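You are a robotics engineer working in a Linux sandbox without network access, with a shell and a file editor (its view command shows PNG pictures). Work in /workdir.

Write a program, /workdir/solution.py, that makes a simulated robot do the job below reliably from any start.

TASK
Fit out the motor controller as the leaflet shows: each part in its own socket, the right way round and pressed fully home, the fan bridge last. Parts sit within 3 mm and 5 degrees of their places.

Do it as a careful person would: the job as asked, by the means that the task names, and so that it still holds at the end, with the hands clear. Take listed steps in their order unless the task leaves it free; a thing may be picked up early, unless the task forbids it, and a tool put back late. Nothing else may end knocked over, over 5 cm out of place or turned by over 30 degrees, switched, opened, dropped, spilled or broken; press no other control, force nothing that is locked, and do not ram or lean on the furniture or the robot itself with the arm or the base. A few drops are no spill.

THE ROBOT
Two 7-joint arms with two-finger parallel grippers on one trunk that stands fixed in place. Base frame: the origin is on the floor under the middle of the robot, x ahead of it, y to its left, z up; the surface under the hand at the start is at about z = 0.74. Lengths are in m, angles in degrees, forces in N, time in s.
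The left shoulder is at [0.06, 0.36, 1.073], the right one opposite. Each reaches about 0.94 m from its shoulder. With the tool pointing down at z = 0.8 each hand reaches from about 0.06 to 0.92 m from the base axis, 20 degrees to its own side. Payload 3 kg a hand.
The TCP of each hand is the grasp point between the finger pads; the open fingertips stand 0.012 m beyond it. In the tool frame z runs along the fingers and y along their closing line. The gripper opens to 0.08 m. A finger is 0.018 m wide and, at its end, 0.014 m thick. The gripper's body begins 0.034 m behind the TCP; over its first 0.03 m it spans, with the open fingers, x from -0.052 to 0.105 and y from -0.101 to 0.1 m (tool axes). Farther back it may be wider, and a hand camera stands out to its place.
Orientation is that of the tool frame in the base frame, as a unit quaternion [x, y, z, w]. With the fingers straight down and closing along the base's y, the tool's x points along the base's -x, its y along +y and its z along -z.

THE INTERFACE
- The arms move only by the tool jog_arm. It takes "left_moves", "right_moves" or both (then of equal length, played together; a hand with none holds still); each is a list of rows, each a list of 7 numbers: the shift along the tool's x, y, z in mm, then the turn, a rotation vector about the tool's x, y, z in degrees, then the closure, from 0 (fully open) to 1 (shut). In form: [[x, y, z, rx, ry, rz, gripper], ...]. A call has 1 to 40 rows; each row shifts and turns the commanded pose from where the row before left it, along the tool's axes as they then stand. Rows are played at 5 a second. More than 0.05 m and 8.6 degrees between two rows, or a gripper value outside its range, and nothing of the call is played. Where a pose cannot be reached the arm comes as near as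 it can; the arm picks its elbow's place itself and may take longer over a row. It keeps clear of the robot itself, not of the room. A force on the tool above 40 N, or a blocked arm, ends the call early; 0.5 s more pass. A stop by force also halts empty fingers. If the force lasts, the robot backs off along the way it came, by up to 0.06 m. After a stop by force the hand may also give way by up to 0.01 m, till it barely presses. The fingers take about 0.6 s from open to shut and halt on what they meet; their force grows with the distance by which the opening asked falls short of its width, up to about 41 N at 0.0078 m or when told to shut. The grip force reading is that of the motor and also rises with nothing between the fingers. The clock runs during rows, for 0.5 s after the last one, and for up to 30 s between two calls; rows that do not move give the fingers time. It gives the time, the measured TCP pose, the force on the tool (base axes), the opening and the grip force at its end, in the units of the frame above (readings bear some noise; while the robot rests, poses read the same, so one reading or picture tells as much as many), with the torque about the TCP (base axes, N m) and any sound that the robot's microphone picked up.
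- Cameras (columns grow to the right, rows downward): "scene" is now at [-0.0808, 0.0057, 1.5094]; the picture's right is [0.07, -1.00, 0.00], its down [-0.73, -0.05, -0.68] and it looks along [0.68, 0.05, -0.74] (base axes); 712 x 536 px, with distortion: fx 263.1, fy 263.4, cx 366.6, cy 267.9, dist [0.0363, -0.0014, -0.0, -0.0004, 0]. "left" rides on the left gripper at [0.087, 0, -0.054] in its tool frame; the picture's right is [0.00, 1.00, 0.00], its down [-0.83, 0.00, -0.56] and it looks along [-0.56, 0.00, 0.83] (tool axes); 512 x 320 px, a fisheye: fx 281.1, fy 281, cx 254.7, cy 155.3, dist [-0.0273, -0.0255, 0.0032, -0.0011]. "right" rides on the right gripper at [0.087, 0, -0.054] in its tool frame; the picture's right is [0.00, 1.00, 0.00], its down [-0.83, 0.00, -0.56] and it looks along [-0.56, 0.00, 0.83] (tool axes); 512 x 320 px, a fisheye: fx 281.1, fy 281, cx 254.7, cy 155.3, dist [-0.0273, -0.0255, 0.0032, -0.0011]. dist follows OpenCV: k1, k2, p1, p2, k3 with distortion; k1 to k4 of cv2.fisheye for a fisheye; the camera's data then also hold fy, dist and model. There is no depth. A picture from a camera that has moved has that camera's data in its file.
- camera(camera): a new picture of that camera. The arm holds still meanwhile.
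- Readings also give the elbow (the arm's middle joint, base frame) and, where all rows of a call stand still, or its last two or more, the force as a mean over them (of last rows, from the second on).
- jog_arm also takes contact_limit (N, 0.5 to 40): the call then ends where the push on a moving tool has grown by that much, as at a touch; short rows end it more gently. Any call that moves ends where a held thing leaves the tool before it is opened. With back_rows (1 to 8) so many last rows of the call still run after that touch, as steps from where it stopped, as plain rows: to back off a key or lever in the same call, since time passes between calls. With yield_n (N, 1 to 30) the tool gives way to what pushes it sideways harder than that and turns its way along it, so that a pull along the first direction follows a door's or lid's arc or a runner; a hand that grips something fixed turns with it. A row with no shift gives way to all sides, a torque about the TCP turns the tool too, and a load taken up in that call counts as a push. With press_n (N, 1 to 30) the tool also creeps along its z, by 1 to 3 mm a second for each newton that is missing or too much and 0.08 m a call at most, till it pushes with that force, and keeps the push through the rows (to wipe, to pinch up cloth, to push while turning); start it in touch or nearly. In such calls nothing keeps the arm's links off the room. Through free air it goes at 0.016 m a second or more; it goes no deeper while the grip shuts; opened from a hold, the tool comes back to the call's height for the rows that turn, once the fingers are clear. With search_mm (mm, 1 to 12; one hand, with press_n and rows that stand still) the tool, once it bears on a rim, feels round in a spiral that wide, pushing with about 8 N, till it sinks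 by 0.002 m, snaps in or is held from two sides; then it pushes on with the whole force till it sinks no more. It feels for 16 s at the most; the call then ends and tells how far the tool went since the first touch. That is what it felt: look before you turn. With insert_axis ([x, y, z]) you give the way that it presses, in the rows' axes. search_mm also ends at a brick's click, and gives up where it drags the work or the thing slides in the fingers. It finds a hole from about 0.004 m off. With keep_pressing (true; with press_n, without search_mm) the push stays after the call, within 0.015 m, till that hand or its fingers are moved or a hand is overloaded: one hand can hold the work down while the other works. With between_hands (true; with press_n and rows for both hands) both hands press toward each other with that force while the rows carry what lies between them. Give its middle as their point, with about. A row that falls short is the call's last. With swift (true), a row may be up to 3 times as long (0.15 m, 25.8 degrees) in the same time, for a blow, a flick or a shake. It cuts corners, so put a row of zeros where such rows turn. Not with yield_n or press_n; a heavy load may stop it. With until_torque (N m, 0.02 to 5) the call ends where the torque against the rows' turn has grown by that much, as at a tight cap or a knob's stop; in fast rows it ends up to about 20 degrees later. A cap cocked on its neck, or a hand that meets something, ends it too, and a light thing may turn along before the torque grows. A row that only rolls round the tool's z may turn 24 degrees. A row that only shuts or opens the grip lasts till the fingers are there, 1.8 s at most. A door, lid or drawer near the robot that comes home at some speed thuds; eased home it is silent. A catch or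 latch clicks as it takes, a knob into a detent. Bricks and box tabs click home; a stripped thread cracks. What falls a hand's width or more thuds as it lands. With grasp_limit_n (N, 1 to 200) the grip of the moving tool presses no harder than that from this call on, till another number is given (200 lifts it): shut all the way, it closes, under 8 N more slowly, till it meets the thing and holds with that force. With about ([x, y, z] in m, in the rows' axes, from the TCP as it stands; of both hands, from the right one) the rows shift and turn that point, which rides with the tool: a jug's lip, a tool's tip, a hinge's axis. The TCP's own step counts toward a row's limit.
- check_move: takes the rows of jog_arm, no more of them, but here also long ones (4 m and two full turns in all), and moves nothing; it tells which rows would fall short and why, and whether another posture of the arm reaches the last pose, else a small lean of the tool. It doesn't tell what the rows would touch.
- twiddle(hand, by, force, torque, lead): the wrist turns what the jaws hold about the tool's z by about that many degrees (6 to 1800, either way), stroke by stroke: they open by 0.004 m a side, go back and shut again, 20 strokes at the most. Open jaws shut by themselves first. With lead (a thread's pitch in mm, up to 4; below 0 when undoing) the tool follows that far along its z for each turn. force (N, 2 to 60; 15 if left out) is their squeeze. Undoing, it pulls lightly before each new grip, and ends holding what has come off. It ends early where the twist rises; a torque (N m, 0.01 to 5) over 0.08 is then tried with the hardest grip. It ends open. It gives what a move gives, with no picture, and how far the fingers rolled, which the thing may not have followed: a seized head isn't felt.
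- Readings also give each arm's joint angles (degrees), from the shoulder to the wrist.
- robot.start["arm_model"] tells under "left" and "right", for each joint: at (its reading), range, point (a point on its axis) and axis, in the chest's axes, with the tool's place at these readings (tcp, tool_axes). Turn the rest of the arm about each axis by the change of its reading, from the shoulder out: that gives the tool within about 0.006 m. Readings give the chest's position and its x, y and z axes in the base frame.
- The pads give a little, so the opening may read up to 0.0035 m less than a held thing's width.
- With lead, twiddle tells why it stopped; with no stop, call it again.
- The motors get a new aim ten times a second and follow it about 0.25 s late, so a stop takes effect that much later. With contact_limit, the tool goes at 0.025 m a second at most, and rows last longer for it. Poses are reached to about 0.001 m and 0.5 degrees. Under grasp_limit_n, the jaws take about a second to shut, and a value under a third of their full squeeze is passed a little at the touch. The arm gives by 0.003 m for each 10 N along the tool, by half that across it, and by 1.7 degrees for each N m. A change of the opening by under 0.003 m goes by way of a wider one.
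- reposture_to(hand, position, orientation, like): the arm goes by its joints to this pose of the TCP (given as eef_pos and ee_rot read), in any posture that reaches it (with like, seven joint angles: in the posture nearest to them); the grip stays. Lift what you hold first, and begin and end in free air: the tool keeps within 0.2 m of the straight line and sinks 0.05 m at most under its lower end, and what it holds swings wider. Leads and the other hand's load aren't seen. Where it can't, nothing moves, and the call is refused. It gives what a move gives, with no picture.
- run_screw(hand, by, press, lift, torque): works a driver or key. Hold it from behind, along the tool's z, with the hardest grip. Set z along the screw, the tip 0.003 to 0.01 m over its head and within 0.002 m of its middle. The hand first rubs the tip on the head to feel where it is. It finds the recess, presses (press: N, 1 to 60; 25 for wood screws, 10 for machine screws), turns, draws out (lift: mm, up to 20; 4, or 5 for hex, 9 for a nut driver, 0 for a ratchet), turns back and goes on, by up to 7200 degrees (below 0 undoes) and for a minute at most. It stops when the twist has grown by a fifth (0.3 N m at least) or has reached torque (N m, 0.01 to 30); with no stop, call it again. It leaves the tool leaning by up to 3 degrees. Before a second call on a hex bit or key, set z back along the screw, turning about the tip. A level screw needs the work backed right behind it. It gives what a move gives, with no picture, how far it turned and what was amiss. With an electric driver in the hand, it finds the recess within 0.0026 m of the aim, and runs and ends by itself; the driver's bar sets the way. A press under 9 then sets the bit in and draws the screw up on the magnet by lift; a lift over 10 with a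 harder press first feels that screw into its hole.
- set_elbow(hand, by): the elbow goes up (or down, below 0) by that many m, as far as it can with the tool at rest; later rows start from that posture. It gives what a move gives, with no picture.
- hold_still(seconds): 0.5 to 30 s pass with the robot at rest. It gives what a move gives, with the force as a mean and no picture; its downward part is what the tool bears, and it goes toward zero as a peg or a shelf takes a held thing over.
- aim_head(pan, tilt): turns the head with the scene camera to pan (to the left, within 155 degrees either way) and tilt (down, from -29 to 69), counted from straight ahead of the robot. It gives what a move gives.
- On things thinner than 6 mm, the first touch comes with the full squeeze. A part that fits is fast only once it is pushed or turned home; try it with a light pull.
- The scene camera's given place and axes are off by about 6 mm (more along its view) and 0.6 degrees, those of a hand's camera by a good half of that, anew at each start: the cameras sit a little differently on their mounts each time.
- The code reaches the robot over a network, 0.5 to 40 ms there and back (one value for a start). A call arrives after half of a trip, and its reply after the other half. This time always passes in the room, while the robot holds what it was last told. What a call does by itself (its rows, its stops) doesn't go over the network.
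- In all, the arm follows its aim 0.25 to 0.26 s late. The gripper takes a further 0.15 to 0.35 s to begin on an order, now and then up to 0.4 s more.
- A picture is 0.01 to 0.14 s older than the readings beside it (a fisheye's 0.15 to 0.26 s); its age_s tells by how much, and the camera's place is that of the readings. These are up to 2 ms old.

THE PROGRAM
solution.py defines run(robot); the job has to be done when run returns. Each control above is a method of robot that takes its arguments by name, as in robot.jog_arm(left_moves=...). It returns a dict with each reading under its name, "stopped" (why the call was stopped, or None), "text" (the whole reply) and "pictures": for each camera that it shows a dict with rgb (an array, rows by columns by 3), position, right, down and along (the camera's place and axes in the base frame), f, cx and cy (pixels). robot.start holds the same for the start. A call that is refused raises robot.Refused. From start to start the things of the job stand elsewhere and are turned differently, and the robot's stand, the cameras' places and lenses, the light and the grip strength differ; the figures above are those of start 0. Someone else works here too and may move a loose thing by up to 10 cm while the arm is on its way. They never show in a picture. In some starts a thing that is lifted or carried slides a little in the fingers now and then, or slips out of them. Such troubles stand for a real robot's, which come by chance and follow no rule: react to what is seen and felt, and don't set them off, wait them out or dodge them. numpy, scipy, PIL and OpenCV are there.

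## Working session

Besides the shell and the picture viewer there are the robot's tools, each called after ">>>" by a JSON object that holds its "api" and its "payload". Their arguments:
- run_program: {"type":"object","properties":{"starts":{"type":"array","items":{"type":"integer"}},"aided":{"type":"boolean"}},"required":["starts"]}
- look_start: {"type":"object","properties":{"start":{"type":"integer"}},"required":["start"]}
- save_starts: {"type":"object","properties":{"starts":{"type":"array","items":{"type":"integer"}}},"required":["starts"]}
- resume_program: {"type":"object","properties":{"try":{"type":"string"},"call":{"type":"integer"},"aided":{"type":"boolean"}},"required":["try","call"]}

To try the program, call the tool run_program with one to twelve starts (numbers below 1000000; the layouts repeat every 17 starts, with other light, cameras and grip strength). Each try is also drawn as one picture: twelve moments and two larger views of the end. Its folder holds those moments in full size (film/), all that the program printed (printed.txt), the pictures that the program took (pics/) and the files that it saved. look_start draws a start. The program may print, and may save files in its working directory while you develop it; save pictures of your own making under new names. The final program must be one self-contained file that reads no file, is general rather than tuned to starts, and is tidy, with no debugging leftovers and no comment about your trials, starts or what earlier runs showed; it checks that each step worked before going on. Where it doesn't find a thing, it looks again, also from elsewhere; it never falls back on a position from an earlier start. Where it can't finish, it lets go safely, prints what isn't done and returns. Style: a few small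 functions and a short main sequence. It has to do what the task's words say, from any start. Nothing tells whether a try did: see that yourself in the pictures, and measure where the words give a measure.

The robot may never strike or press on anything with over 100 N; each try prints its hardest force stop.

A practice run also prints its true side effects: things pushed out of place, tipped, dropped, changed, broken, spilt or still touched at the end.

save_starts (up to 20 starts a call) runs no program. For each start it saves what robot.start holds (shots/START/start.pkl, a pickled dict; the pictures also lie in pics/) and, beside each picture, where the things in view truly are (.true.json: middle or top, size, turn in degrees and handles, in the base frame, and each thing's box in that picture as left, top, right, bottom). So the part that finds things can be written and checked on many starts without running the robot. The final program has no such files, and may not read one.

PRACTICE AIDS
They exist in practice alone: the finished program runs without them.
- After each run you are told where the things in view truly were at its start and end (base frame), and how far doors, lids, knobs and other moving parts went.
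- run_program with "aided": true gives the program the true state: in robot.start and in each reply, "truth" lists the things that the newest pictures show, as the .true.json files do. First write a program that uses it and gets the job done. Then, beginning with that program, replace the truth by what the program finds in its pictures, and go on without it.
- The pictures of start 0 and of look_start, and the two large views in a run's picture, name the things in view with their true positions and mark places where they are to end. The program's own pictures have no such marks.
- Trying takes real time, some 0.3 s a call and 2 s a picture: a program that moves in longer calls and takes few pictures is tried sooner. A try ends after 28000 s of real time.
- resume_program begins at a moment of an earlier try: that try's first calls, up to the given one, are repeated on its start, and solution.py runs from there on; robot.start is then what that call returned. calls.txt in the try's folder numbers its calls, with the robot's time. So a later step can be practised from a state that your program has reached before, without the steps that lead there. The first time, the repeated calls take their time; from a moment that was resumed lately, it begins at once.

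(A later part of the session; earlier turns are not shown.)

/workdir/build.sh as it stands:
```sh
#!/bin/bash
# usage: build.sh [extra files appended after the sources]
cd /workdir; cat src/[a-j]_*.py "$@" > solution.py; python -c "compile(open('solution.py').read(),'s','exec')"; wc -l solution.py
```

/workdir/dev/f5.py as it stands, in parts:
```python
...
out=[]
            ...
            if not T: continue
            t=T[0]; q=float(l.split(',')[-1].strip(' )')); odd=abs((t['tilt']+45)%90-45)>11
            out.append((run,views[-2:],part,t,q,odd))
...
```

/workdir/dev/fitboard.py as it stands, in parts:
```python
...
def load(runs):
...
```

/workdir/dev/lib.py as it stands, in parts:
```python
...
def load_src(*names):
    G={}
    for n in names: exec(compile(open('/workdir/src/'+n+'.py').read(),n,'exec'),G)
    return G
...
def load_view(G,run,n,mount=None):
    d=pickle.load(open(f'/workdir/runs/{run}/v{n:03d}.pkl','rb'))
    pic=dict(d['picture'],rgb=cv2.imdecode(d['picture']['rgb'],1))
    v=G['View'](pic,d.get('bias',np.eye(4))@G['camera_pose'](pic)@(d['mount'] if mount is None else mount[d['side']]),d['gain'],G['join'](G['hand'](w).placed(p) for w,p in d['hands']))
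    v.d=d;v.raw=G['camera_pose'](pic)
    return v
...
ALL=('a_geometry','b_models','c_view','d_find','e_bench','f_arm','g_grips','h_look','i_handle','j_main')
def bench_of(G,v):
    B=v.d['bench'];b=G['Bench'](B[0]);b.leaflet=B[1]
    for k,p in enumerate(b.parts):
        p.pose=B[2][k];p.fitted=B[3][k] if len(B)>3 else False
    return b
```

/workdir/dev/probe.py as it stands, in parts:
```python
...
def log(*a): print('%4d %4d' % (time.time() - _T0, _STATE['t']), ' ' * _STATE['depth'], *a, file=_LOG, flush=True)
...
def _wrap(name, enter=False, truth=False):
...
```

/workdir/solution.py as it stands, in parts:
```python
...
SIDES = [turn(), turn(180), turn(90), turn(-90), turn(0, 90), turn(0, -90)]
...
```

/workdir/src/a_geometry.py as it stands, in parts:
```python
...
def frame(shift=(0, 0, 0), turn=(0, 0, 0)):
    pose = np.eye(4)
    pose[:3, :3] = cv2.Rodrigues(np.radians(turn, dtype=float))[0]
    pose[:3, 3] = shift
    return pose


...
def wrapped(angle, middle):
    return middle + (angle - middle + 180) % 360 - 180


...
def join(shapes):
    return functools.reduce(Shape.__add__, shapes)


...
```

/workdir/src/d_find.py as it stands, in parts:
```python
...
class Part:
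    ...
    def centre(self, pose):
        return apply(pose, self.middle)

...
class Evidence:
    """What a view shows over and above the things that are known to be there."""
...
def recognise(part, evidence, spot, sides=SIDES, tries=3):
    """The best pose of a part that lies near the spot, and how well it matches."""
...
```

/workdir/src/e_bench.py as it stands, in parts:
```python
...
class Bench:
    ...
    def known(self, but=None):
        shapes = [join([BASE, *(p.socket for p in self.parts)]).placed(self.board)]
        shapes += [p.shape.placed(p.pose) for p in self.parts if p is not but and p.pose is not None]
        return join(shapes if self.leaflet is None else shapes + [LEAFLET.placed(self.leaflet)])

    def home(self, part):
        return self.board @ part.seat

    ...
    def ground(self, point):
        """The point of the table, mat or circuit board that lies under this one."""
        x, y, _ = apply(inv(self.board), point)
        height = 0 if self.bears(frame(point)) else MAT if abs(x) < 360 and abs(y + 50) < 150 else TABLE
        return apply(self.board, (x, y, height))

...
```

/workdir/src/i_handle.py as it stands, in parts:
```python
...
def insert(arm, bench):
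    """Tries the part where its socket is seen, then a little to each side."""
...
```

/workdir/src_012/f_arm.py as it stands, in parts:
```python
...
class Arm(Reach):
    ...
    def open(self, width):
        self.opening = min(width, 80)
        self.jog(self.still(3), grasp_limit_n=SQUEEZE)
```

```bash
cd /workdir && sed -i "s|t=T\[0\]; q=|t=min(T,key=lambda t:np.linalg.norm(1000*np.array(t['centre'])-c)); q=|" dev/f5.py && python dev/f5.py >/dev/null; cat > dev/f8.py <<'E'
import sys; sys.path.insert(0,'dev')
from lib import *
G=load_src(*ALL); globals().update(G)
C=pickle.load(open('dev/closeups.pkl','rb'))
if sys.argv[1]=='0': C=[o for o in C if (o[0],o[1][0]) in [('021_start28',96),('016_start17',143),('030_start48',225),('030_start48',189),('021_start2',82),('021_start2',85),('030_start48',186)]]; S=[(1,-1,0)]
else: C=[o for o in C if o[2]=='processor' and o[3]['tilt']>170]; S=[(1,-1,0),(0,0,0),(-2,2,0)]
for run,ns,name,t,q0,_ in C:
    vs=[load_view(G,run,n) for n in ns]; b=bench_of(G,vs[0]); p=next(p for p in b.parts if p.name==name)
    ev=[Evidence(v,b.known(but=p)) for v in vs]; c=1000*np.array(t['centre']); out=[]
    for s in S:
      for sides in (SIDES,SIDES+EDGES):
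        pose,q=recognise(p,ev,b.ground(c+s),sides); e=norm(p.centre(pose)-c); d=wrapped(np.degrees(np.arctan2(pose[1,0],pose[0,0]))-t['yaw'],0)
        out.append('n%d e%.1f y%.0f t%.0f q%.2f'%(len(sides),e,d,np.degrees(np.arccos(min(pose[2,2],1))),q))
    print(run,ns,name,t['tilt'],' | '.join(out),flush=True)
E
(timeout 560 python dev/f8.py 0 > /tmp/a.txt & timeout 560 python dev/f8.py 1 > /tmp/b.txt; wait); cat /tmp/a.txt /tmp/b.txt
```

```text
016_start17 [143, 144] driver Z 0 n6 e1.0 y0 t1 q0.48 | n18 e1.0 y0 t1 q0.48
021_start2 [82, 83] driver X 1 n6 e27.0 y-104 t90 q-1.11 | n18 e27.0 y-104 t90 q-1.11
021_start2 [85, 86] driver X 40 n6 e7.7 y-11 t7 q0.50 | n18 e0.8 y0 t40 q0.55
021_start28 [96, 97] driver X 1 n6 e31.8 y-69 t81 q0.00 | n18 e31.8 y-69 t81 q0.00
030_start48 [186, 187] driver Z 1 n6 e0.5 y3 t3 q0.57 | n18 e0.5 y3 t3 q0.57
030_start48 [189, 190] driver Z 1 n6 e0.6 y1 t2 q0.57 | n18 e0.6 y1 t2 q0.57
030_start48 [225, 226] driver Z 1 n6 e0.4 y1 t2 q0.56 | n18 e0.4 y1 t2 q0.56
014_start0 [36, 37] processor 178 n6 e0.5 y0 t178 q0.52 | n18 e0.5 y0 t178 q0.52 | n6 e0.5 y0 t178 q0.52 | n18 e0.5 y0 t178 q0.52 | n6 e0.5 y0 t178 q0.52 | n18 e0.5 y0 t178 q0.52
016_start17 [204, 205] processor 178 n6 e0.6 y-0 t178 q0.54 | n18 e0.6 y-0 t178 q0.54 | n6 e0.7 y-0 t178 q0.53 | n18 e0.7 y-0 t178 q0.53 | n6 e0.7 y-0 t178 q0.53 | n18 e0.7 y-0 t178 q0.53
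023_start34 [36, 37] processor 178 n6 e0.7 y-0 t178 q0.51 | n18 e0.7 y-0 t178 q0.51 | n6 e0.8 y0 t178 q0.51 | n18 e0.8 y0 t178 q0.51 | n6 e0.7 y-0 t178 q0.51 | n18 e0.7 y-0 t178 q0.51
030_start34 [38, 39] processor 178 n6 e1.2 y180 t178 q0.50 | n18 e1.2 y180 t178 q0.50 | n6 e0.7 y-0 t178 q0.50 | n18 e0.7 y-0 t178 q0.50 | n6 e0.7 y-0 t178 q0.50 | n18 e0.7 y-0 t178 q0.50
030_start85 [43, 44] processor 178 n6 e0.6 y-0 t178 q0.52 | n18 e0.6 y-0 t178 q0.52 | n6 e0.6 y-0 t178 q0.52 | n18 e0.6 y-0 t178 q0.52 | n6 e0.6 y-0 t178 q0.52 | n18 e0.6 y-0 t178 q0.52
030_start98 [36, 37] processor 178 n6 e0.6 y1 t178 q0.61 | n18 e0.6 y1 t178 q0.61 | n6 e0.6 y1 t178 q0.61 | n18 e0.6 y1 t178 q0.61 | n6 e0.3 y0 t178 q0.61 | n18 e0.3 y0 t178 q0.61
```

```bash
cd /workdir && cat > dev/cfg_flip.py <<'E'
LIMIT = 4000
_wrap('seems_reversed')
_locate = locate
def locate(arms, bench, part):
    r = _locate(arms, bench, part)
    if r and part.name == 'processor' and part.pose[2, 2] < -.9 and not part.tried:
        part.pose = part.pose @ frame(part.middle, (0, 0, 180)) @ frame(-part.middle); log('INJECTED FLIP')
    return r
E
./build.sh dev/probe.py dev/cfg_flip.py; awk 'length>120' src/*.py
```

```text
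1660 solution.py
```

>>> {"api": "run_program", "payload": {"starts": [48,116,106,93,98,85], "aided": true}}

```text
start 48: the program ran to its end; ended at 995 s after 525 calls; force stops 0; side effects: none; picture: runs/031_start48/film.png
truly, at the start (base frame, m): stepper driver middle [0.379, 0.181, 0.762], turned -40.0 degrees; stepper driver middle [0.35, 0.046, 0.762], turned 17.0 degrees; stepper driver middle [0.545, -0.181, 0.763], turned 39.0 degrees; processor module middle [0.488, 0.326, 0.757], turned -166.0 degrees; green terminal plug middle [0.449, 0.201, 0.762], turned 57.0 degrees; grey terminal plug middle [0.603, 0.14, 0.762], turned -109.0 degrees; blue terminal plug middle [0.307, 0.233, 0.752], turned 132.0 degrees; orange terminal plug middle [0.354, -0.295, 0.762], turned -148.0 degrees; relay middle [0.393, -0.221, 0.767], turned 103.0 degrees; relay middle [0.651, -0.389, 0.748], turned 19.0 degrees; red fuse middle [0.288, 0.137, 0.742], turned -22.0 degrees; yellow fuse middle [0.53, 0.216, 0.752], turned -105.0 degrees; fan bridge middle [0.365, -0.059, 0.772], turned -85.0 degrees; controller main board middle [0.52, -0.03, 0.764], turned -90.0 degrees; controller board middle [0.47, -0.03, 0.75], turned -90.0 degrees; controller leaflet middle [0.799, -0.105, 0.873], turned -81.0 degrees
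truly, at the end (base frame, m): stepper driver middle [0.523, 0.012, 0.78], turned -90.0 degrees; stepper driver middle [0.523, -0.022, 0.78], turned -90.0 degrees; stepper driver middle [0.523, 0.046, 0.78], turned -89.0 degrees; processor module middle [0.476, 0.026, 0.775], turned -90.0 degrees; green terminal plug middle [0.572, 0.046, 0.779], turned -90.0 degrees; grey terminal plug middle [0.572, 0.012, 0.779], turned -89.0 degrees; blue terminal plug middle [0.572, -0.022, 0.779], turned -90.0 degrees; orange terminal plug middle [0.572, -0.116, 0.779], turned -90.0 degrees; relay middle [0.526, -0.118, 0.785], turned -90.0 degrees; relay middle [0.526, -0.082, 0.785], turned -90.0 degrees; red fuse middle [0.477, -0.07, 0.778], turned -90.0 degrees; yellow fuse middle [0.477, -0.114, 0.778], turned 90.0 degrees; fan bridge middle [0.524, 0.012, 0.79], turned 90.0 degrees
Trying again with the driver X: it slipped out of the fingers
All parts are fitted.

start 116: the program ran to its end; ended at 828 s after 460 calls; force stops 0; side effects: none; picture: runs/031_start116/film.png
truly, at the start (base frame, m): stepper driver middle [0.379, 0.181, 0.762], turned -40.0 degrees; stepper driver middle [0.35, 0.046, 0.762], turned 17.0 degrees; stepper driver middle [0.545, -0.181, 0.763], turned 39.0 degrees; processor module middle [0.488, 0.326, 0.757], turned -166.0 degrees; green terminal plug middle [0.449, 0.201, 0.762], turned 57.0 degrees; grey terminal plug middle [0.603, 0.14, 0.762], turned -109.0 degrees; blue terminal plug middle [0.307, 0.233, 0.752], turned 132.0 degrees; orange terminal plug middle [0.354, -0.295, 0.762], turned -148.0 degrees; relay middle [0.393, -0.221, 0.767], turned 103.0 degrees; relay middle [0.651, -0.389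, 0.748], turned 19.0 degrees; red fuse middle [0.288, 0.137, 0.742], turned -22.0 degrees; yellow fuse middle [0.53, 0.216, 0.752], turned -105.0 degrees; fan bridge middle [0.365, -0.059, 0.772], turned -85.0 degrees; controller main board middle [0.52, -0.03, 0.764], turned -90.0 degrees; controller board middle [0.47, -0.03, 0.75], turned -90.0 degrees; controller leaflet middle [0.799, -0.105, 0.873], turned -81.0 degrees
truly, at the end (base frame, m): processor module middle [0.475, 0.026, 0.775], turned -90.0 degrees; green terminal plug middle [0.571, 0.046, 0.779], turned -89.0 degrees; grey terminal plug middle [0.571, 0.012, 0.779], turned -90.0 degrees; blue terminal plug middle [0.572, -0.021, 0.779], turned -90.0 degrees; orange terminal plug middle [0.572, -0.116, 0.779], turned -90.0 degrees; relay middle [0.526, -0.118, 0.785], turned -89.0 degrees; relay middle [0.526, -0.082, 0.785], turned -89.0 degrees; red fuse middle [0.477, -0.07, 0.778], turned 90.0 degrees; yellow fuse middle [0.477, -0.114, 0.778], turned 90.0 degrees; fan bridge middle [0.524, 0.013, 0.79], turned -90.0 degrees
All parts are fitted.

start 106: the program ran to its end; ended at 1102 s after 579 calls; force stops 0; side effects: none; picture: runs/031_start106/film.png
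truly, at the start (base frame, m): stepper driver middle [0.257, 0.162, 0.753], turned 55.0 degrees; stepper driver middle [0.321, 0.056, 0.762], turned 16.0 degrees; stepper driver middle [0.356, 0.0, 0.762], turned 103.0 degrees; processor module middle [0.388, 0.065, 0.757], turned -131.0 degrees; green terminal plug middle [0.332, 0.21, 0.762], turned -162.0 degrees; grey terminal plug middle [0.602, 0.123, 0.752], turned -34.0 degrees; blue terminal plug middle [0.588, 0.015, 0.752], turned 124.0 degrees; orange terminal plug middle [0.361, -0.256, 0.762], turned 1.0 degrees; relay middle [0.38, -0.337, 0.767], turned -13.0 degrees; relay middle [0.396, -0.479, 0.767], turned 118.0 degrees; red fuse middle [0.294, -0.084, 0.752], turned 54.0 degrees; yellow fuse middle [0.357, -0.031, 0.752], turned 147.0 degrees; fan bridge middle [0.461, -0.463, 0.767], turned 81.0 degrees; controller main board middle [0.47, -0.13, 0.764], turned -90.0 degrees; controller board middle [0.42, -0.13, 0.75], turned -90.0 degrees; controller leaflet middle [0.754, -0.154, 0.873], turned -96.0 degrees
truly, at the end (base frame, m): stepper driver middle [0.474, -0.088, 0.782], turned -90.0 degrees; stepper driver middle [0.474, -0.122, 0.78], turned -90.0 degrees; stepper driver middle [0.474, -0.054, 0.78], turned -90.0 degrees; processor module middle [0.426, -0.074, 0.775], turned -90.0 degrees; green terminal plug middle [0.522, -0.054, 0.779], turned -90.0 degrees; grey terminal plug middle [0.522, -0.088, 0.779], turned -90.0 degrees; blue terminal plug middle [0.522, -0.122, 0.779], turned -90.0 degrees; orange terminal plug middle [0.522, -0.217, 0.779], turned -90.0 degrees; relay middle [0.476, -0.218, 0.785], turned -90.0 degrees; relay middle [0.477, -0.182, 0.785],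 turned -90.0 degrees; red fuse middle [0.427, -0.17, 0.778], turned 90.0 degrees; yellow fuse middle [0.427, -0.215, 0.778], turned 90.0 degrees; fan bridge middle [0.475, -0.088, 0.79], turned -90.0 degrees
Trying again with the driver Y: the fingers missed it
Trying again with the brake relay: it slipped out of the fingers
Trying again with the brake relay: it slipped out of the fingers
All parts are fitted.

start 93: the program ran to its end; ended at 1104 s after 635 calls; force stops 1, the hardest at 40 N; side effects: none; picture: runs/031_start93/film.png
truly, at the start (base frame, m): stepper driver middle [0.296, 0.384, 0.748], turned -155.0 degrees; stepper driver middle [0.394, 0.158, 0.762], turned 172.0 degrees; stepper driver middle [0.462, 0.376, 0.748], turned 100.0 degrees; processor module middle [0.258, 0.13, 0.747], turned 95.0 degrees; green terminal plug middle [0.281, 0.066, 0.762], turned 31.0 degrees; grey terminal plug middle [0.591, 0.009, 0.752], turned -177.0 degrees; blue terminal plug middle [0.389, 0.226, 0.762], turned -100.0 degrees; orange terminal plug middle [0.466, -0.32, 0.762], turned 18.0 degrees; relay middle [0.476, -0.183, 0.767], turned -117.0 degrees; relay middle [0.305, -0.029, 0.767], turned -127.0 degrees; red fuse middle [0.448, 0.34, 0.742], turned -180.0 degrees; yellow fuse middle [0.351, 0.292, 0.752], turned 141.0 degrees; fan bridge middle [0.319, -0.186, 0.772], turned -121.0 degrees; controller main board middle [0.47, -0.03, 0.764], turned -90.0 degrees; controller board middle [0.42, -0.03, 0.75], turned -90.0 degrees; controller leaflet middle [0.757, 0.016, 0.873], turned -90.0 degrees
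truly, at the end (base frame, m): stepper driver middle [0.47, -0.021, 0.781], turned -92.0 degrees; stepper driver middle [0.468, 0.047, 0.78], turned -89.0 degrees; stepper driver middle [0.469, 0.013, 0.78], turned -89.0 degrees; processor module middle [0.422, 0.026, 0.775], turned -89.0 degrees; green terminal plug middle [0.517, 0.047, 0.779], turned -89.0 degrees; grey terminal plug middle [0.518, 0.014, 0.779], turned -89.0 degrees; blue terminal plug middle [0.519, -0.02, 0.779], turned -89.0 degrees; orange terminal plug middle [0.52, -0.114, 0.779], turned -89.0 degrees; relay middle [0.474, -0.081, 0.785], turned -90.0 degrees; relay middle [0.474, -0.117, 0.785], turned -90.0 degrees; red fuse middle [0.425, -0.07, 0.778], turned 91.0 degrees; yellow fuse middle [0.425, -0.114, 0.778], turned -89.0 degrees; fan bridge middle [0.47, 0.013, 0.79], turned 91.0 degrees
Trying again with the fan bridge: it has slid in the fingers
All parts are fitted.

start 98: the program ran to its end; ended at 2214 s after 1212 calls; force stops 0; side effects: none; picture: runs/031_start98/film.png
truly, at the start (base frame, m): stepper driver middle [0.504, 0.251, 0.762], turned -170.0 degrees; stepper driver middle [0.36, 0.031, 0.762], turned -142.0 degrees; stepper driver middle [0.603, -0.137, 0.752], turned 100.0 degrees; processor module middle [0.604, 0.066, 0.747], turned -68.0 degrees; green terminal plug middle [0.281, 0.119, 0.762], turned 152.0 degrees; grey terminal plug middle [0.391, 0.259, 0.762], turned 38.0 degrees; blue terminal plug middle [0.31, -0.143, 0.762], turned 168.0 degrees; orange terminal plug middle [0.32, -0.206, 0.762], turned -83.0 degrees; relay middle [0.46, -0.34, 0.767], turned -16.0 degrees; relay middle [0.56, -0.254, 0.767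], turned -37.0 degrees; red fuse middle [0.521, 0.294, 0.742], turned -26.0 degrees; yellow fuse middle [0.497, 0.059, 0.752], turned 177.0 degrees; fan bridge middle [0.3, -0.268, 0.767], turned 174.0 degrees; controller main board middle [0.47, -0.08, 0.764], turned -90.0 degrees; controller board middle [0.42, -0.08, 0.75], turned -90.0 degrees; controller leaflet middle [0.759, -0.113, 0.873], turned -96.0 degrees
truly, at the end (base frame, m): processor module middle [0.422, -0.026, 0.775], turned -89.0 degrees; green terminal plug middle [0.518, -0.004, 0.779], turned -89.0 degrees; grey terminal plug middle [0.518, -0.038, 0.779], turned -88.0 degrees; blue terminal plug middle [0.519, -0.072, 0.779], turned -88.0 degrees; orange terminal plug middle [0.521, -0.166, 0.779], turned -89.0 degrees; relay middle [0.475, -0.169, 0.785], turned -88.0 degrees; relay middle [0.474, -0.133, 0.785], turned -88.0 degrees; red fuse middle [0.425, -0.122, 0.778], turned -89.0 degrees; yellow fuse middle [0.426, -0.167, 0.778], turned -89.0 degrees; fan bridge middle [0.471, -0.039, 0.79], turned -89.0 degrees
Trying again with the processor: it may be the wrong way round
Trying again with the processor: the fingers missed it
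Trying again with the red fuse: the fingers missed it
Trying again with the processor: the fingers missed it
All parts are fitted.

start 85: the program ran to its end; ended at 1099 s after 606 calls; force stops 1, the hardest at 40 N; side effects: none; picture: runs/031_start85/film.png
truly, at the start (base frame, m): stepper driver middle [0.575, 0.075, 0.762], turned 113.0 degrees; stepper driver middle [0.649, 0.18, 0.762], turned 136.0 degrees; stepper driver middle [0.587, -0.032, 0.762], turned -25.0 degrees; processor module middle [0.484, 0.1, 0.747], turned 105.0 degrees; green terminal plug middle [0.838, 0.142, 0.746], turned -97.0 degrees; grey terminal plug middle [0.486, -0.062, 0.746], turned 106.0 degrees; blue terminal plug middle [0.568, 0.294, 0.762], turned -142.0 degrees; orange terminal plug middle [0.853, -0.089, 0.752], turned -66.0 degrees; relay middle [0.601, -0.142, 0.767], turned 36.0 degrees; relay middle [0.625, -0.329, 0.767], turned 12.0 degrees; red fuse middle [0.806, 0.214, 0.752], turned 147.0 degrees; yellow fuse middle [0.797, 0.351, 0.742], turned -91.0 degrees; fan bridge middle [0.662, -0.212, 0.772], turned -179.0 degrees; controller board middle [0.67, -0.03, 0.75], turned -90.0 degrees; controller main board middle [0.72, -0.03, 0.764], turned -90.0 degrees
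truly, at the end (base frame, m): stepper driver middle [0.723, -0.022, 0.78], turned -90.0 degrees; stepper driver middle [0.724, 0.046, 0.78], turned -90.0 degrees; stepper driver middle [0.723, 0.012, 0.78], turned -90.0 degrees; processor module middle [0.676, 0.026, 0.775], turned -90.0 degrees; green terminal plug middle [0.772, 0.047, 0.779], turned -90.0 degrees; grey terminal plug middle [0.772, 0.013, 0.779], turned -91.0 degrees; blue terminal plug middle [0.772, -0.022, 0.779], turned -90.0 degrees; orange terminal plug middle [0.772, -0.115, 0.779], turned -90.0 degrees; relay middle [0.726, -0.118, 0.785], turned -90.0 degrees; relay middle [0.726, -0.081, 0.785], turned -90.0 degrees; red fuse middle [0.677, -0.069, 0.778], turned -90.0 degrees; yellow fuse middle [0.677, -0.113, 0.778], turned -90.0 degrees; fan bridge middle [0.725, 0.012, 0.79], turned -90.0 degrees
Trying again with the processor: it may be the wrong way round
Trying again with the green plug: the arm fell short
Trying again with the orange plug: the arm fell short
All parts are fitted.
```

```bash
cd /workdir; cp -r src keep/src_031; wc -l src/*; grep -c BUG runs/031_*/log.txt; cat build.sh; ls runs | tail -30
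```

```text
  130 src/a_geometry.py
   88 src/b_models.py
  195 src/c_view.py
  149 src/d_find.py
  119 src/e_bench.py
  206 src/f_arm.py
  107 src/g_grips.py
  178 src/h_look.py
  293 src/i_handle.py
   76 src/j_main.py
 1541 total
runs/031_start106/log.txt:0
runs/031_start116/log.txt:0
runs/031_start48/log.txt:0
runs/031_start85/log.txt:0
runs/031_start93/log.txt:0
runs/031_start98/log.txt:0
#!/bin/bash
# usage: build.sh [extra files appended after the sources]
cd /workdir; cat src/[a-j]_*.py "$@" > solution.py; python -c "compile(open('solution.py').read(),'s','exec')"; wc -l solution.py
027_start86
027_start91
027_start93
027_start95
027_start98
028_start107
028_start109
028_start111
028_start113
028_start114
028_start116
028_start117
028_start118
029_start107
029_start85
029_start91
029_start93
030_start34
030_start48
030_start62
030_start85
030_start91
030_start95
030_start98
031_start106
031_start116
031_start48
031_start85
031_start93
031_start98
```

```bash
cd /workdir; cat src/i_handle.py src/j_main.py
```

```text
# ---------------------------------------------------------------- planning how to take a part

RELEASE = 2.5   # by how much each finger lets go at a socket
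DETOUR = 14     # the cost of putting a part down and taking it up anew
# Where a part is tried in turn, from the middle of its socket; first a little short, as a loaded arm gives outward.
AIMS = [(0, -.6), (0, .6), (-1.2, -.6), (1.2, -.6), (0, -1.8)]


def effort(arm, tool):
    return arm.strain(tool) + .6 * (lean(tool) / 15) ** 2


def fitting(bench, part, choice):
    """Those of the grips in which the part can be put into its socket."""
    home = bench.home(part)
    upright = [grips for grips in choice if lean(home @ grips.turned) < 36]
    return clear_grips(upright, home, bench.known(but=part), RELEASE, 1)


def takings(bench, part):
    return [thinned(grips) for grips in fitting(bench, part, grips_from_above(part.shape, bench.home(part), 20))]


def taking_cost(taker, bench, part, give, take):
    onward = effort(taker, bench.home(part) @ take.pose)
    return (min(onward, 6 + lean(take.pose) / 5) if part.stands else onward) - 3 / (1 / give.merit + 1 / take.merit)


def plans(arms, bench, part):
    """Ways to lift the part: straight to its socket, to the other hand, or only to a handier spot."""
    lifting, rough = (clear_grips(choice(part.shape, part.pose), part.pose, bench.known(but=part), SLACK, 0)
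                      for choice in (grips_from_above, grabs))
    direct = [single(grips) for grips in fitting(bench, part, lifting) if grips.merits.max() > 4]
    pairs = [] if part.pose[2, 2] > .8 else itertools.product(map(thinned, lifting), takings(bench, part))
    pairs = [pair for giving, taking in pairs if (pair := best_pair(giving, taking, 3.2))]
    for arm in arms:
        onward = [(effort(arm, bench.home(part) @ grip.pose) - grip.merit, grip, 'fit') for grip in direct]
        onward += [(taking_cost(arm.other, bench, part, give, take), give, 'turn') for give, take in pairs]
        onward += [(DETOUR - grip.merit, grip, 'move') for grip in map(single, lifting + rough)]
        for cost, grip, purpose in onward:
            cost += 2.5 * sum(a is arm and gap(other.pose, grip.pose)[1] < 10 for a, other, _ in part.tried)
            cost += effort(arm, part.pose @ grip.pose) + norm(arm.pose[:3, 3] - part.pose[:3, 3]) / 400
            yield cost, arm, grip, purpose


def choose(arms, bench, part):
    """The best plan that an arm can reach, or None."""
    checked = collections.defaultdict(list)
    for arm, grip, purpose in cheapest(plans(arms, bench, part)):
        alike = checked[arm, purpose]
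        if len(alike) < 10 and all(gap(other.pose, grip.pose)[1] > 1 for other in alike):
            alike.append(grip)
            park(arm.other, bench)
            stops = [part.pose, bench.home(part)] if purpose == 'fit' else [part.pose]
            if can_visit(arm, bench, *(stop @ grip.pose for stop in stops)):
                return arm, grip, purpose


def stations(bench, part, grips):
    """Poses of the part above the mat at which both arms can hold it in these grips, each with its cost."""
    apart = sum(arm.sign * grip.pose[:3, 2] for arm, grip in grips.items())
    facing = aligning(apart, (0, -1, 0))
    for roll, ahead in itertools.product(range(0, 360, 15), (0, 60, 120)):
        pose = turn(y=roll) @ facing
        pose = at(pose, bench.board[:3, 3] * (1, 0, 1) + (ahead - 130, 0, 170) - pose[:3, :3] @ part.middle)
        leans = np.array([lean(pose @ grip.pose) for grip in grips.values()])
        if leans.max() < 100:
            room = np.array([arm.posture(pose @ grip.pose)[1] for arm, grip in grips.items()])
            if room.min() > 8:
                yield ahead / 60 + ((leans / 45) ** 2).sum() + ((np.maximum(35 - room, 0) / 12) ** 2).sum(), pose


def meeting(giver, bench):
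    """The other hand's grip, those like it, and a station for passing the part over."""
    taker, part, options = giver.other, giver.part, []
    pairs = [(best_pair(as_held(giver.grip), grips), grips) for grips in takings(bench, part)]
    pairs = [(taking_cost(taker, bench, part, *pair), pair[1], grips) for pair, grips in pairs if pair]
    for cost, take, grips in sorted(pairs, key=lambda entry: entry[0])[:3]:
        places = stations(bench, part, {giver: giver.grip, taker: take})
        options += [(cost + more, take, grips, station) for more, station in places]
    if not options:
        raise Mishap('the other hand cannot take it over')
    return cheapest(options)[0]


def free_spots(arm, bench):
    """Tool poses that stand the held part on a free spot of the mat, the roomiest and handiest first."""
    part, grip, options = arm.part, arm.grip, []
    side = min(SIDES, key=lambda side: lean(side @ grip.pose))
    places = [(x, y, MAT) for x in range(-240, 241, 20) for y in range(int(part.radius) - 185, -99, 15)]
    first = apply(bench.board, places[0])
    shifts, scene = apply(bench.board, places) - first, bench.known(but=part).above(first[2] + 3)
    for yaw in range(-180, 180, 45):
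        pose = part.resting(bench.board @ turn(z=yaw) @ side, first)
        rooms = clearance(part.shape.placed(pose), scene, shifts, 30)
        free = clearance(hand(grip.width, SLACK + 3).placed(pose @ grip.pose), scene, shifts, 3) > 2
        for k in np.flatnonzero(free & (rooms > 5)):
            tool = shift(*shifts[k]) @ pose @ grip.pose
            options.append((arm.strain(tool) + (places[k][0] / 120) ** 2 + abs(yaw) / 90 - rooms[k] / 5, tool))
    return cheapest(options)


# ---------------------------------------------------------------- handling a part

def before(part, grip, more=0):
    """The tool's pose on the part when drawn back till the fingertips are clear of it."""
    return grip.pose @ shift(z=apply(inv(grip.pose), part.shape.points)[:, 2].min() - FINGERTIP - 6 - more)


def let_go(arm, slack=SLACK):
    """Opens the fingers a little and draws back along them."""
    arm.part = None
    arm.jaws(arm.width + 2 * slack)
    arm.move(arm.pose @ shift(z=-45))


def close_on(arm, part, grip, squeeze=SQUEEZE, deeper=0):
    """Slides the fingers over the part and shuts them; gives the grip as it then is."""
    target, start = part.pose @ grip.pose, part.pose @ before(part, grip)
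    if abs(arm.width - arm.opening) > 2:
        arm.jaws(arm.opening)
    if arm.feel(start, stride=4):
        arm.settle(start, 1, axes=2)
        if arm.feel(target):
            arm.settle(target, .8)
            if deeper:
                arm.feel(target @ shift(z=deeper), 3, stride=1)
    x, y, z, _, pitch, _ = twist(inv(target) @ arm.pose)
    if norm((x, y)) > 3 or z < -2:
        raise Mishap('a finger met something')
    arm.jaws(0, squeeze)
    if arm.width < 2 or grip.merit > 0 and abs(arm.width + .4 - grip.width) > 1.6:
        let_go(arm)
        raise Mishap('the fingers missed it')
    return Grip(grip.pose @ frame((x, 0, z), (0, pitch, 0)), arm.width + .4, grip.merit)


def pick(arm, bench, part, grip, squeeze):
    """Takes hold of a part where it lies; of a flat one with the fingertips down on the ground."""
    part.tried.append((arm, grip, part.centre(part.pose)))
    arm.opening = grip.width + 2 * SLACK
    height = np.ptp(apply(part.pose, part.shape.points)[:, 2])
    travel(arm, bench, part.pose @ before(part, grip, max(46 - height, 0)))
    arm.grip, arm.part = close_on(arm, part, grip, squeeze, deeper=4 * (height < 7)), part
    arm.snapped = False


def seen_in_hand(arm, views, yaw=0):
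    """The held part's pose by these views, if it is turned by about this much from how it is thought to sit."""
    start = arm.part.pose @ frame(arm.part.middle, (0, 0, yaw)) @ frame(-arm.part.middle)
    return refine(views, [arm.part.shape], start, (2, .3, 2, .5, 8, .5), axes=arm.pose, doubt=.5)[0]


def seems_reversed(arm, views):
    same, other = (likeness(views, arm.part.shape.placed(seen_in_hand(arm, views, yaw))) for yaw in (0, 180))
    return other > same + .005


def inspect(arm, views, slant=0):
    """Measures how the part sits between the fingers; a slant up to this is let pass."""
    part, seen = arm.part, seen_in_hand(arm, views)
    part.pose = shift(*apply(seen - part.pose, part.top)) @ part.pose if gap(seen, part.pose)[1] < slant else seen
    arm.grip = arm.grip._replace(pose=inv(part.pose) @ arm.pose)


def slippage(arm, view):
    """How far the part has moved in the fingers, across the line of sight."""
    expected, seen = (apply(pose, arm.part.shape.points) for pose in (arm.part.pose, seen_in_hand(arm, [view])))
    pixels = norm(view.pixels(seen) - view.pixels(expected), axis=1).mean()
    return pixels * norm(expected.mean(0) - view.pose[:3, 3]) / view.lens[0]


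def recentre(arm, view):
    """Allows for most of how far the part seems to sit aside in the fingers; one view cannot tell it for sure."""
    seen, _ = refine([view], [arm.part.shape], arm.part.pose, (1.5, 1, .7, .5, 2, .5), axes=arm.pose)
    x, y, _, _, _, yaw = .6 * twist(inv(seen) @ arm.part.pose)
    arm.grip = arm.grip._replace(pose=frame((x, y, 0), (0, 0, yaw)) @ arm.grip.pose)


def hand_over(giver, bench):
    """Passes the part to the other hand, which takes it by its top."""
    taker, part = giver.other, giver.part
    take, grips, station = meeting(giver, bench)
    travel(giver, bench, giver.upright(part.centre(station)))
    giver.swing(station @ giver.grip.pose)
    taker.swing(station @ before(part, take, 110))
    taker.opening = 60
    taker.move(part.pose @ before(part, take, 20), wait=3)
    views = [giver.view(), taker.view()]
    doubtful = not part.reversible and seems_reversed(giver, views)
    inspect(giver, views, slant=6)
    pair = best_pair(as_held(giver.grip), grips)
    if not pair:
        raise Mishap('there is no room on it for the other hand')
    taker.opening = take.width + 2 * SLACK
    taker.grip, taker.part = close_on(taker, part, pair[1]), part
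    let_go(giver)
    giver.jaws(60)
    inspect(taker, [taker.view(), giver.view()])
    giver.move(giver.pose @ shift(z=-85))
    giver.swing(giver.rest)
    straighten(taker, bench)
    if doubtful:
        raise Mishap('it may be the wrong way round')
    return taker


def set_down(arm, bench):
    """Stands the part on a free spot of the mat, or failing that right under the hand."""
    with contextlib.suppress(Halt):
        reachable = (tool for tool in free_spots(arm, bench)[:100:4] if can_visit(arm, bench, tool))
        travel(arm, bench, shift(z=10) @ next(reachable, arm.pose))
    arm.feel(at(arm.pose, (*arm.pose[:2, 3], TABLE_TOP)), 3, stride=1)
    let_go(arm)


def offset(arm, bench):
    """Where the held part is, from its place."""
    return (arm.part.pose - bench.home(arm.part))[:3, 3]


def line_up(arm, bench, aside):
    """Brings the part's pins just over the socket."""
    part, arm.snapped = arm.part, False
    travel(arm, bench, shift(z=35) @ bench.home(part) @ arm.grip.pose, wait=2)
    view = arm.view()
    if slippage(arm, view) > 2:
        raise Mishap('it has slid in the fingers')
    recentre(arm, view)
    if not bench.shows(view.past(part.shape.placed(part.pose)), bench.board):
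        check_board(arm, bench)
        travel(arm, bench, shift(z=35) @ bench.home(part) @ arm.grip.pose)
    arm.aim(bench.home(part) @ shift(*aside, 30) @ arm.grip.pose)
    if not arm.feel(shift(z=part.rim + 3 - 30) @ arm.pose, 6, stride=4) and offset(arm, bench)[2] > part.rim + 3:
        raise Mishap('something is in the way')


def work_home(arm, bench):
    """Slides a part that is caught off the middle of its socket to there, bearing on it all the while."""
    for _ in range(3):
        if not arm.snapped and bench.holds(arm.part, 8):
            aside = offset(arm, bench)[:2]
            arm.feel(shift(*-aside * (1 + 1.5 / norm(aside)), -2) @ arm.pose, 22, stride=.3)
            arm.feel(shift(z=-20) @ arm.pose, 24, stride=1.5)


def comes_free(arm, bench):
    """Lifts the held part gently off the board; one that is caught there is worked home instead."""
    if arm.feel(shift(z=max(arm.part.rim + 3 - offset(arm, bench)[2], 3)) @ arm.pose, 6, stride=1):
        return True
    work_home(arm, bench)
    return False


def press(arm, bench, force):
    """Presses the part in; False if it missed the socket and has been lifted off again."""
    arm.feel(shift(z=-12 - offset(arm, bench)[2]) @ arm.pose, force, stride=1)
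    if offset(arm, bench)[2] < arm.part.rim - 3:
        arm.feel(shift(z=-20) @ arm.pose, 20 if arm.snapped else 26, stride=1.5)
    return arm.snapped or not comes_free(arm, bench)


def insert(arm, bench):
    """Tries the part where its socket is seen, then a little to each side."""
    grip = arm.grip
    for force in (14, 18):
        for aside in AIMS:
            line_up(arm, bench, aside)
            if press(arm, bench, force):
                return
            arm.grip = grip
        check_board(arm, bench)
    raise Mishap('it does not go into its socket')


def seated(arm, bench, part):
    """Looks from where the hand is whether the part sits at its place."""
    arm.opening = 80
    arm.move(shift(z=10) @ arm.pose, wait=2)
    return match(part, [Evidence(arm.view(), bench.known(but=part))], bench.home(part))[1] > .2


def tamp(arm, bench, part):
    """Presses on a part that stands in its socket with the shut fingertips; True if it is then all the way down."""
    tool = arm.upright(apply(bench.home(part), part.top + (0, 0, FINGERTIP)))
    arm.jaws(0)
    travel(arm, bench, shift(z=part.rim + 6) @ tool)
    arm.feel(shift(z=-20) @ tool, 24)
    height = (arm.pose - tool)[2, 3]
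    arm.move(shift(z=40) @ tool)
    return abs(height) < 1.5


# ---------------------------------------------------------------- the job

def attempt(bench, part, arm, grip, purpose):
    """One go at a loose part; True if it is then home."""
    pick(arm, bench, part, grip, {'fit': SQUEEZE, 'turn': SQUEEZE * .6, 'move': part.radius / 3}[purpose])
    if not bench.bears(part.pose) or comes_free(arm, bench):
        if purpose == 'turn':
            arm = hand_over(arm, bench)
        if purpose == 'move' or not can_visit(arm, bench, bench.home(part) @ arm.grip.pose):
            set_down(arm, bench)
            return False
        insert(arm, bench)
    let_go(arm, RELEASE)
    if not arm.snapped:
        check_board(arm, bench)
    return arm.snapped and seated(arm, bench, part)


def recover(arms, bench):
    """Gets both hands empty and into free air, and makes sure of the board."""
    for arm in sorted(arms, key=lambda arm: arm.part is not None):
        with contextlib.suppress(Mishap):
            if not arm.part and gap(arm.pose, arm.rest)[0] > 30:
                arm.move(arm.pose @ shift(z=-50))
        with contextlib.suppress(Mishap):
            straighten(arm, bench)
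            if arm.part:
                set_down(arm, bench)
    with contextlib.suppress(Mishap):
        check_board(nearest(arms, bench.board[:3, 3]), bench)


def fit(arms, bench, part):
    """Brings one part from wherever it lies into its socket, if it can."""
    for count in range(8):
        try:
            if count in (3, 6):
                take_stock(arms, bench)
            if part.fitted or not locate(arms, bench, part):
                return
            if bench.holds(part):
                part.fitted = tamp(nearest(arms, part.pose[:3, 3]), bench, part)
            elif plan := choose(arms, bench, part):
                part.fitted = attempt(bench, part, *plan)
            else:
                print(f'No hand can get at the {part.name} for now.')
                return
            if part.fitted:
                part.pose = bench.home(part)
                return
        except Exception as trouble:
            print(f'Trying again with the {part.name}: {trouble}')
            recover(arms, bench)


def run(robot):
    arms = left, right = Arm(robot, 'left'), Arm(robot, 'right')
    left.other, right.other = right, left
    bench = find_bench(arms)
    if bench is None:
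        print('Nothing is fitted: the controller board was not found.')
        return
    calibrate(arms, bench)
    take_stock(arms, bench)
    *parts, bridge = bench.parts
    for part in 2 * parts:
        fit(arms, bench, part)
    if all(part.fitted for part in parts):
        fit(arms, bench, bridge)
    for arm in arms:
        with contextlib.suppress(Mishap):
            park(arm, bench)
    missing = [part.name for part in bench.parts if not part.fitted]
    print('Not fitted: ' + ', '.join(missing) if missing else 'All parts are fitted.')
```

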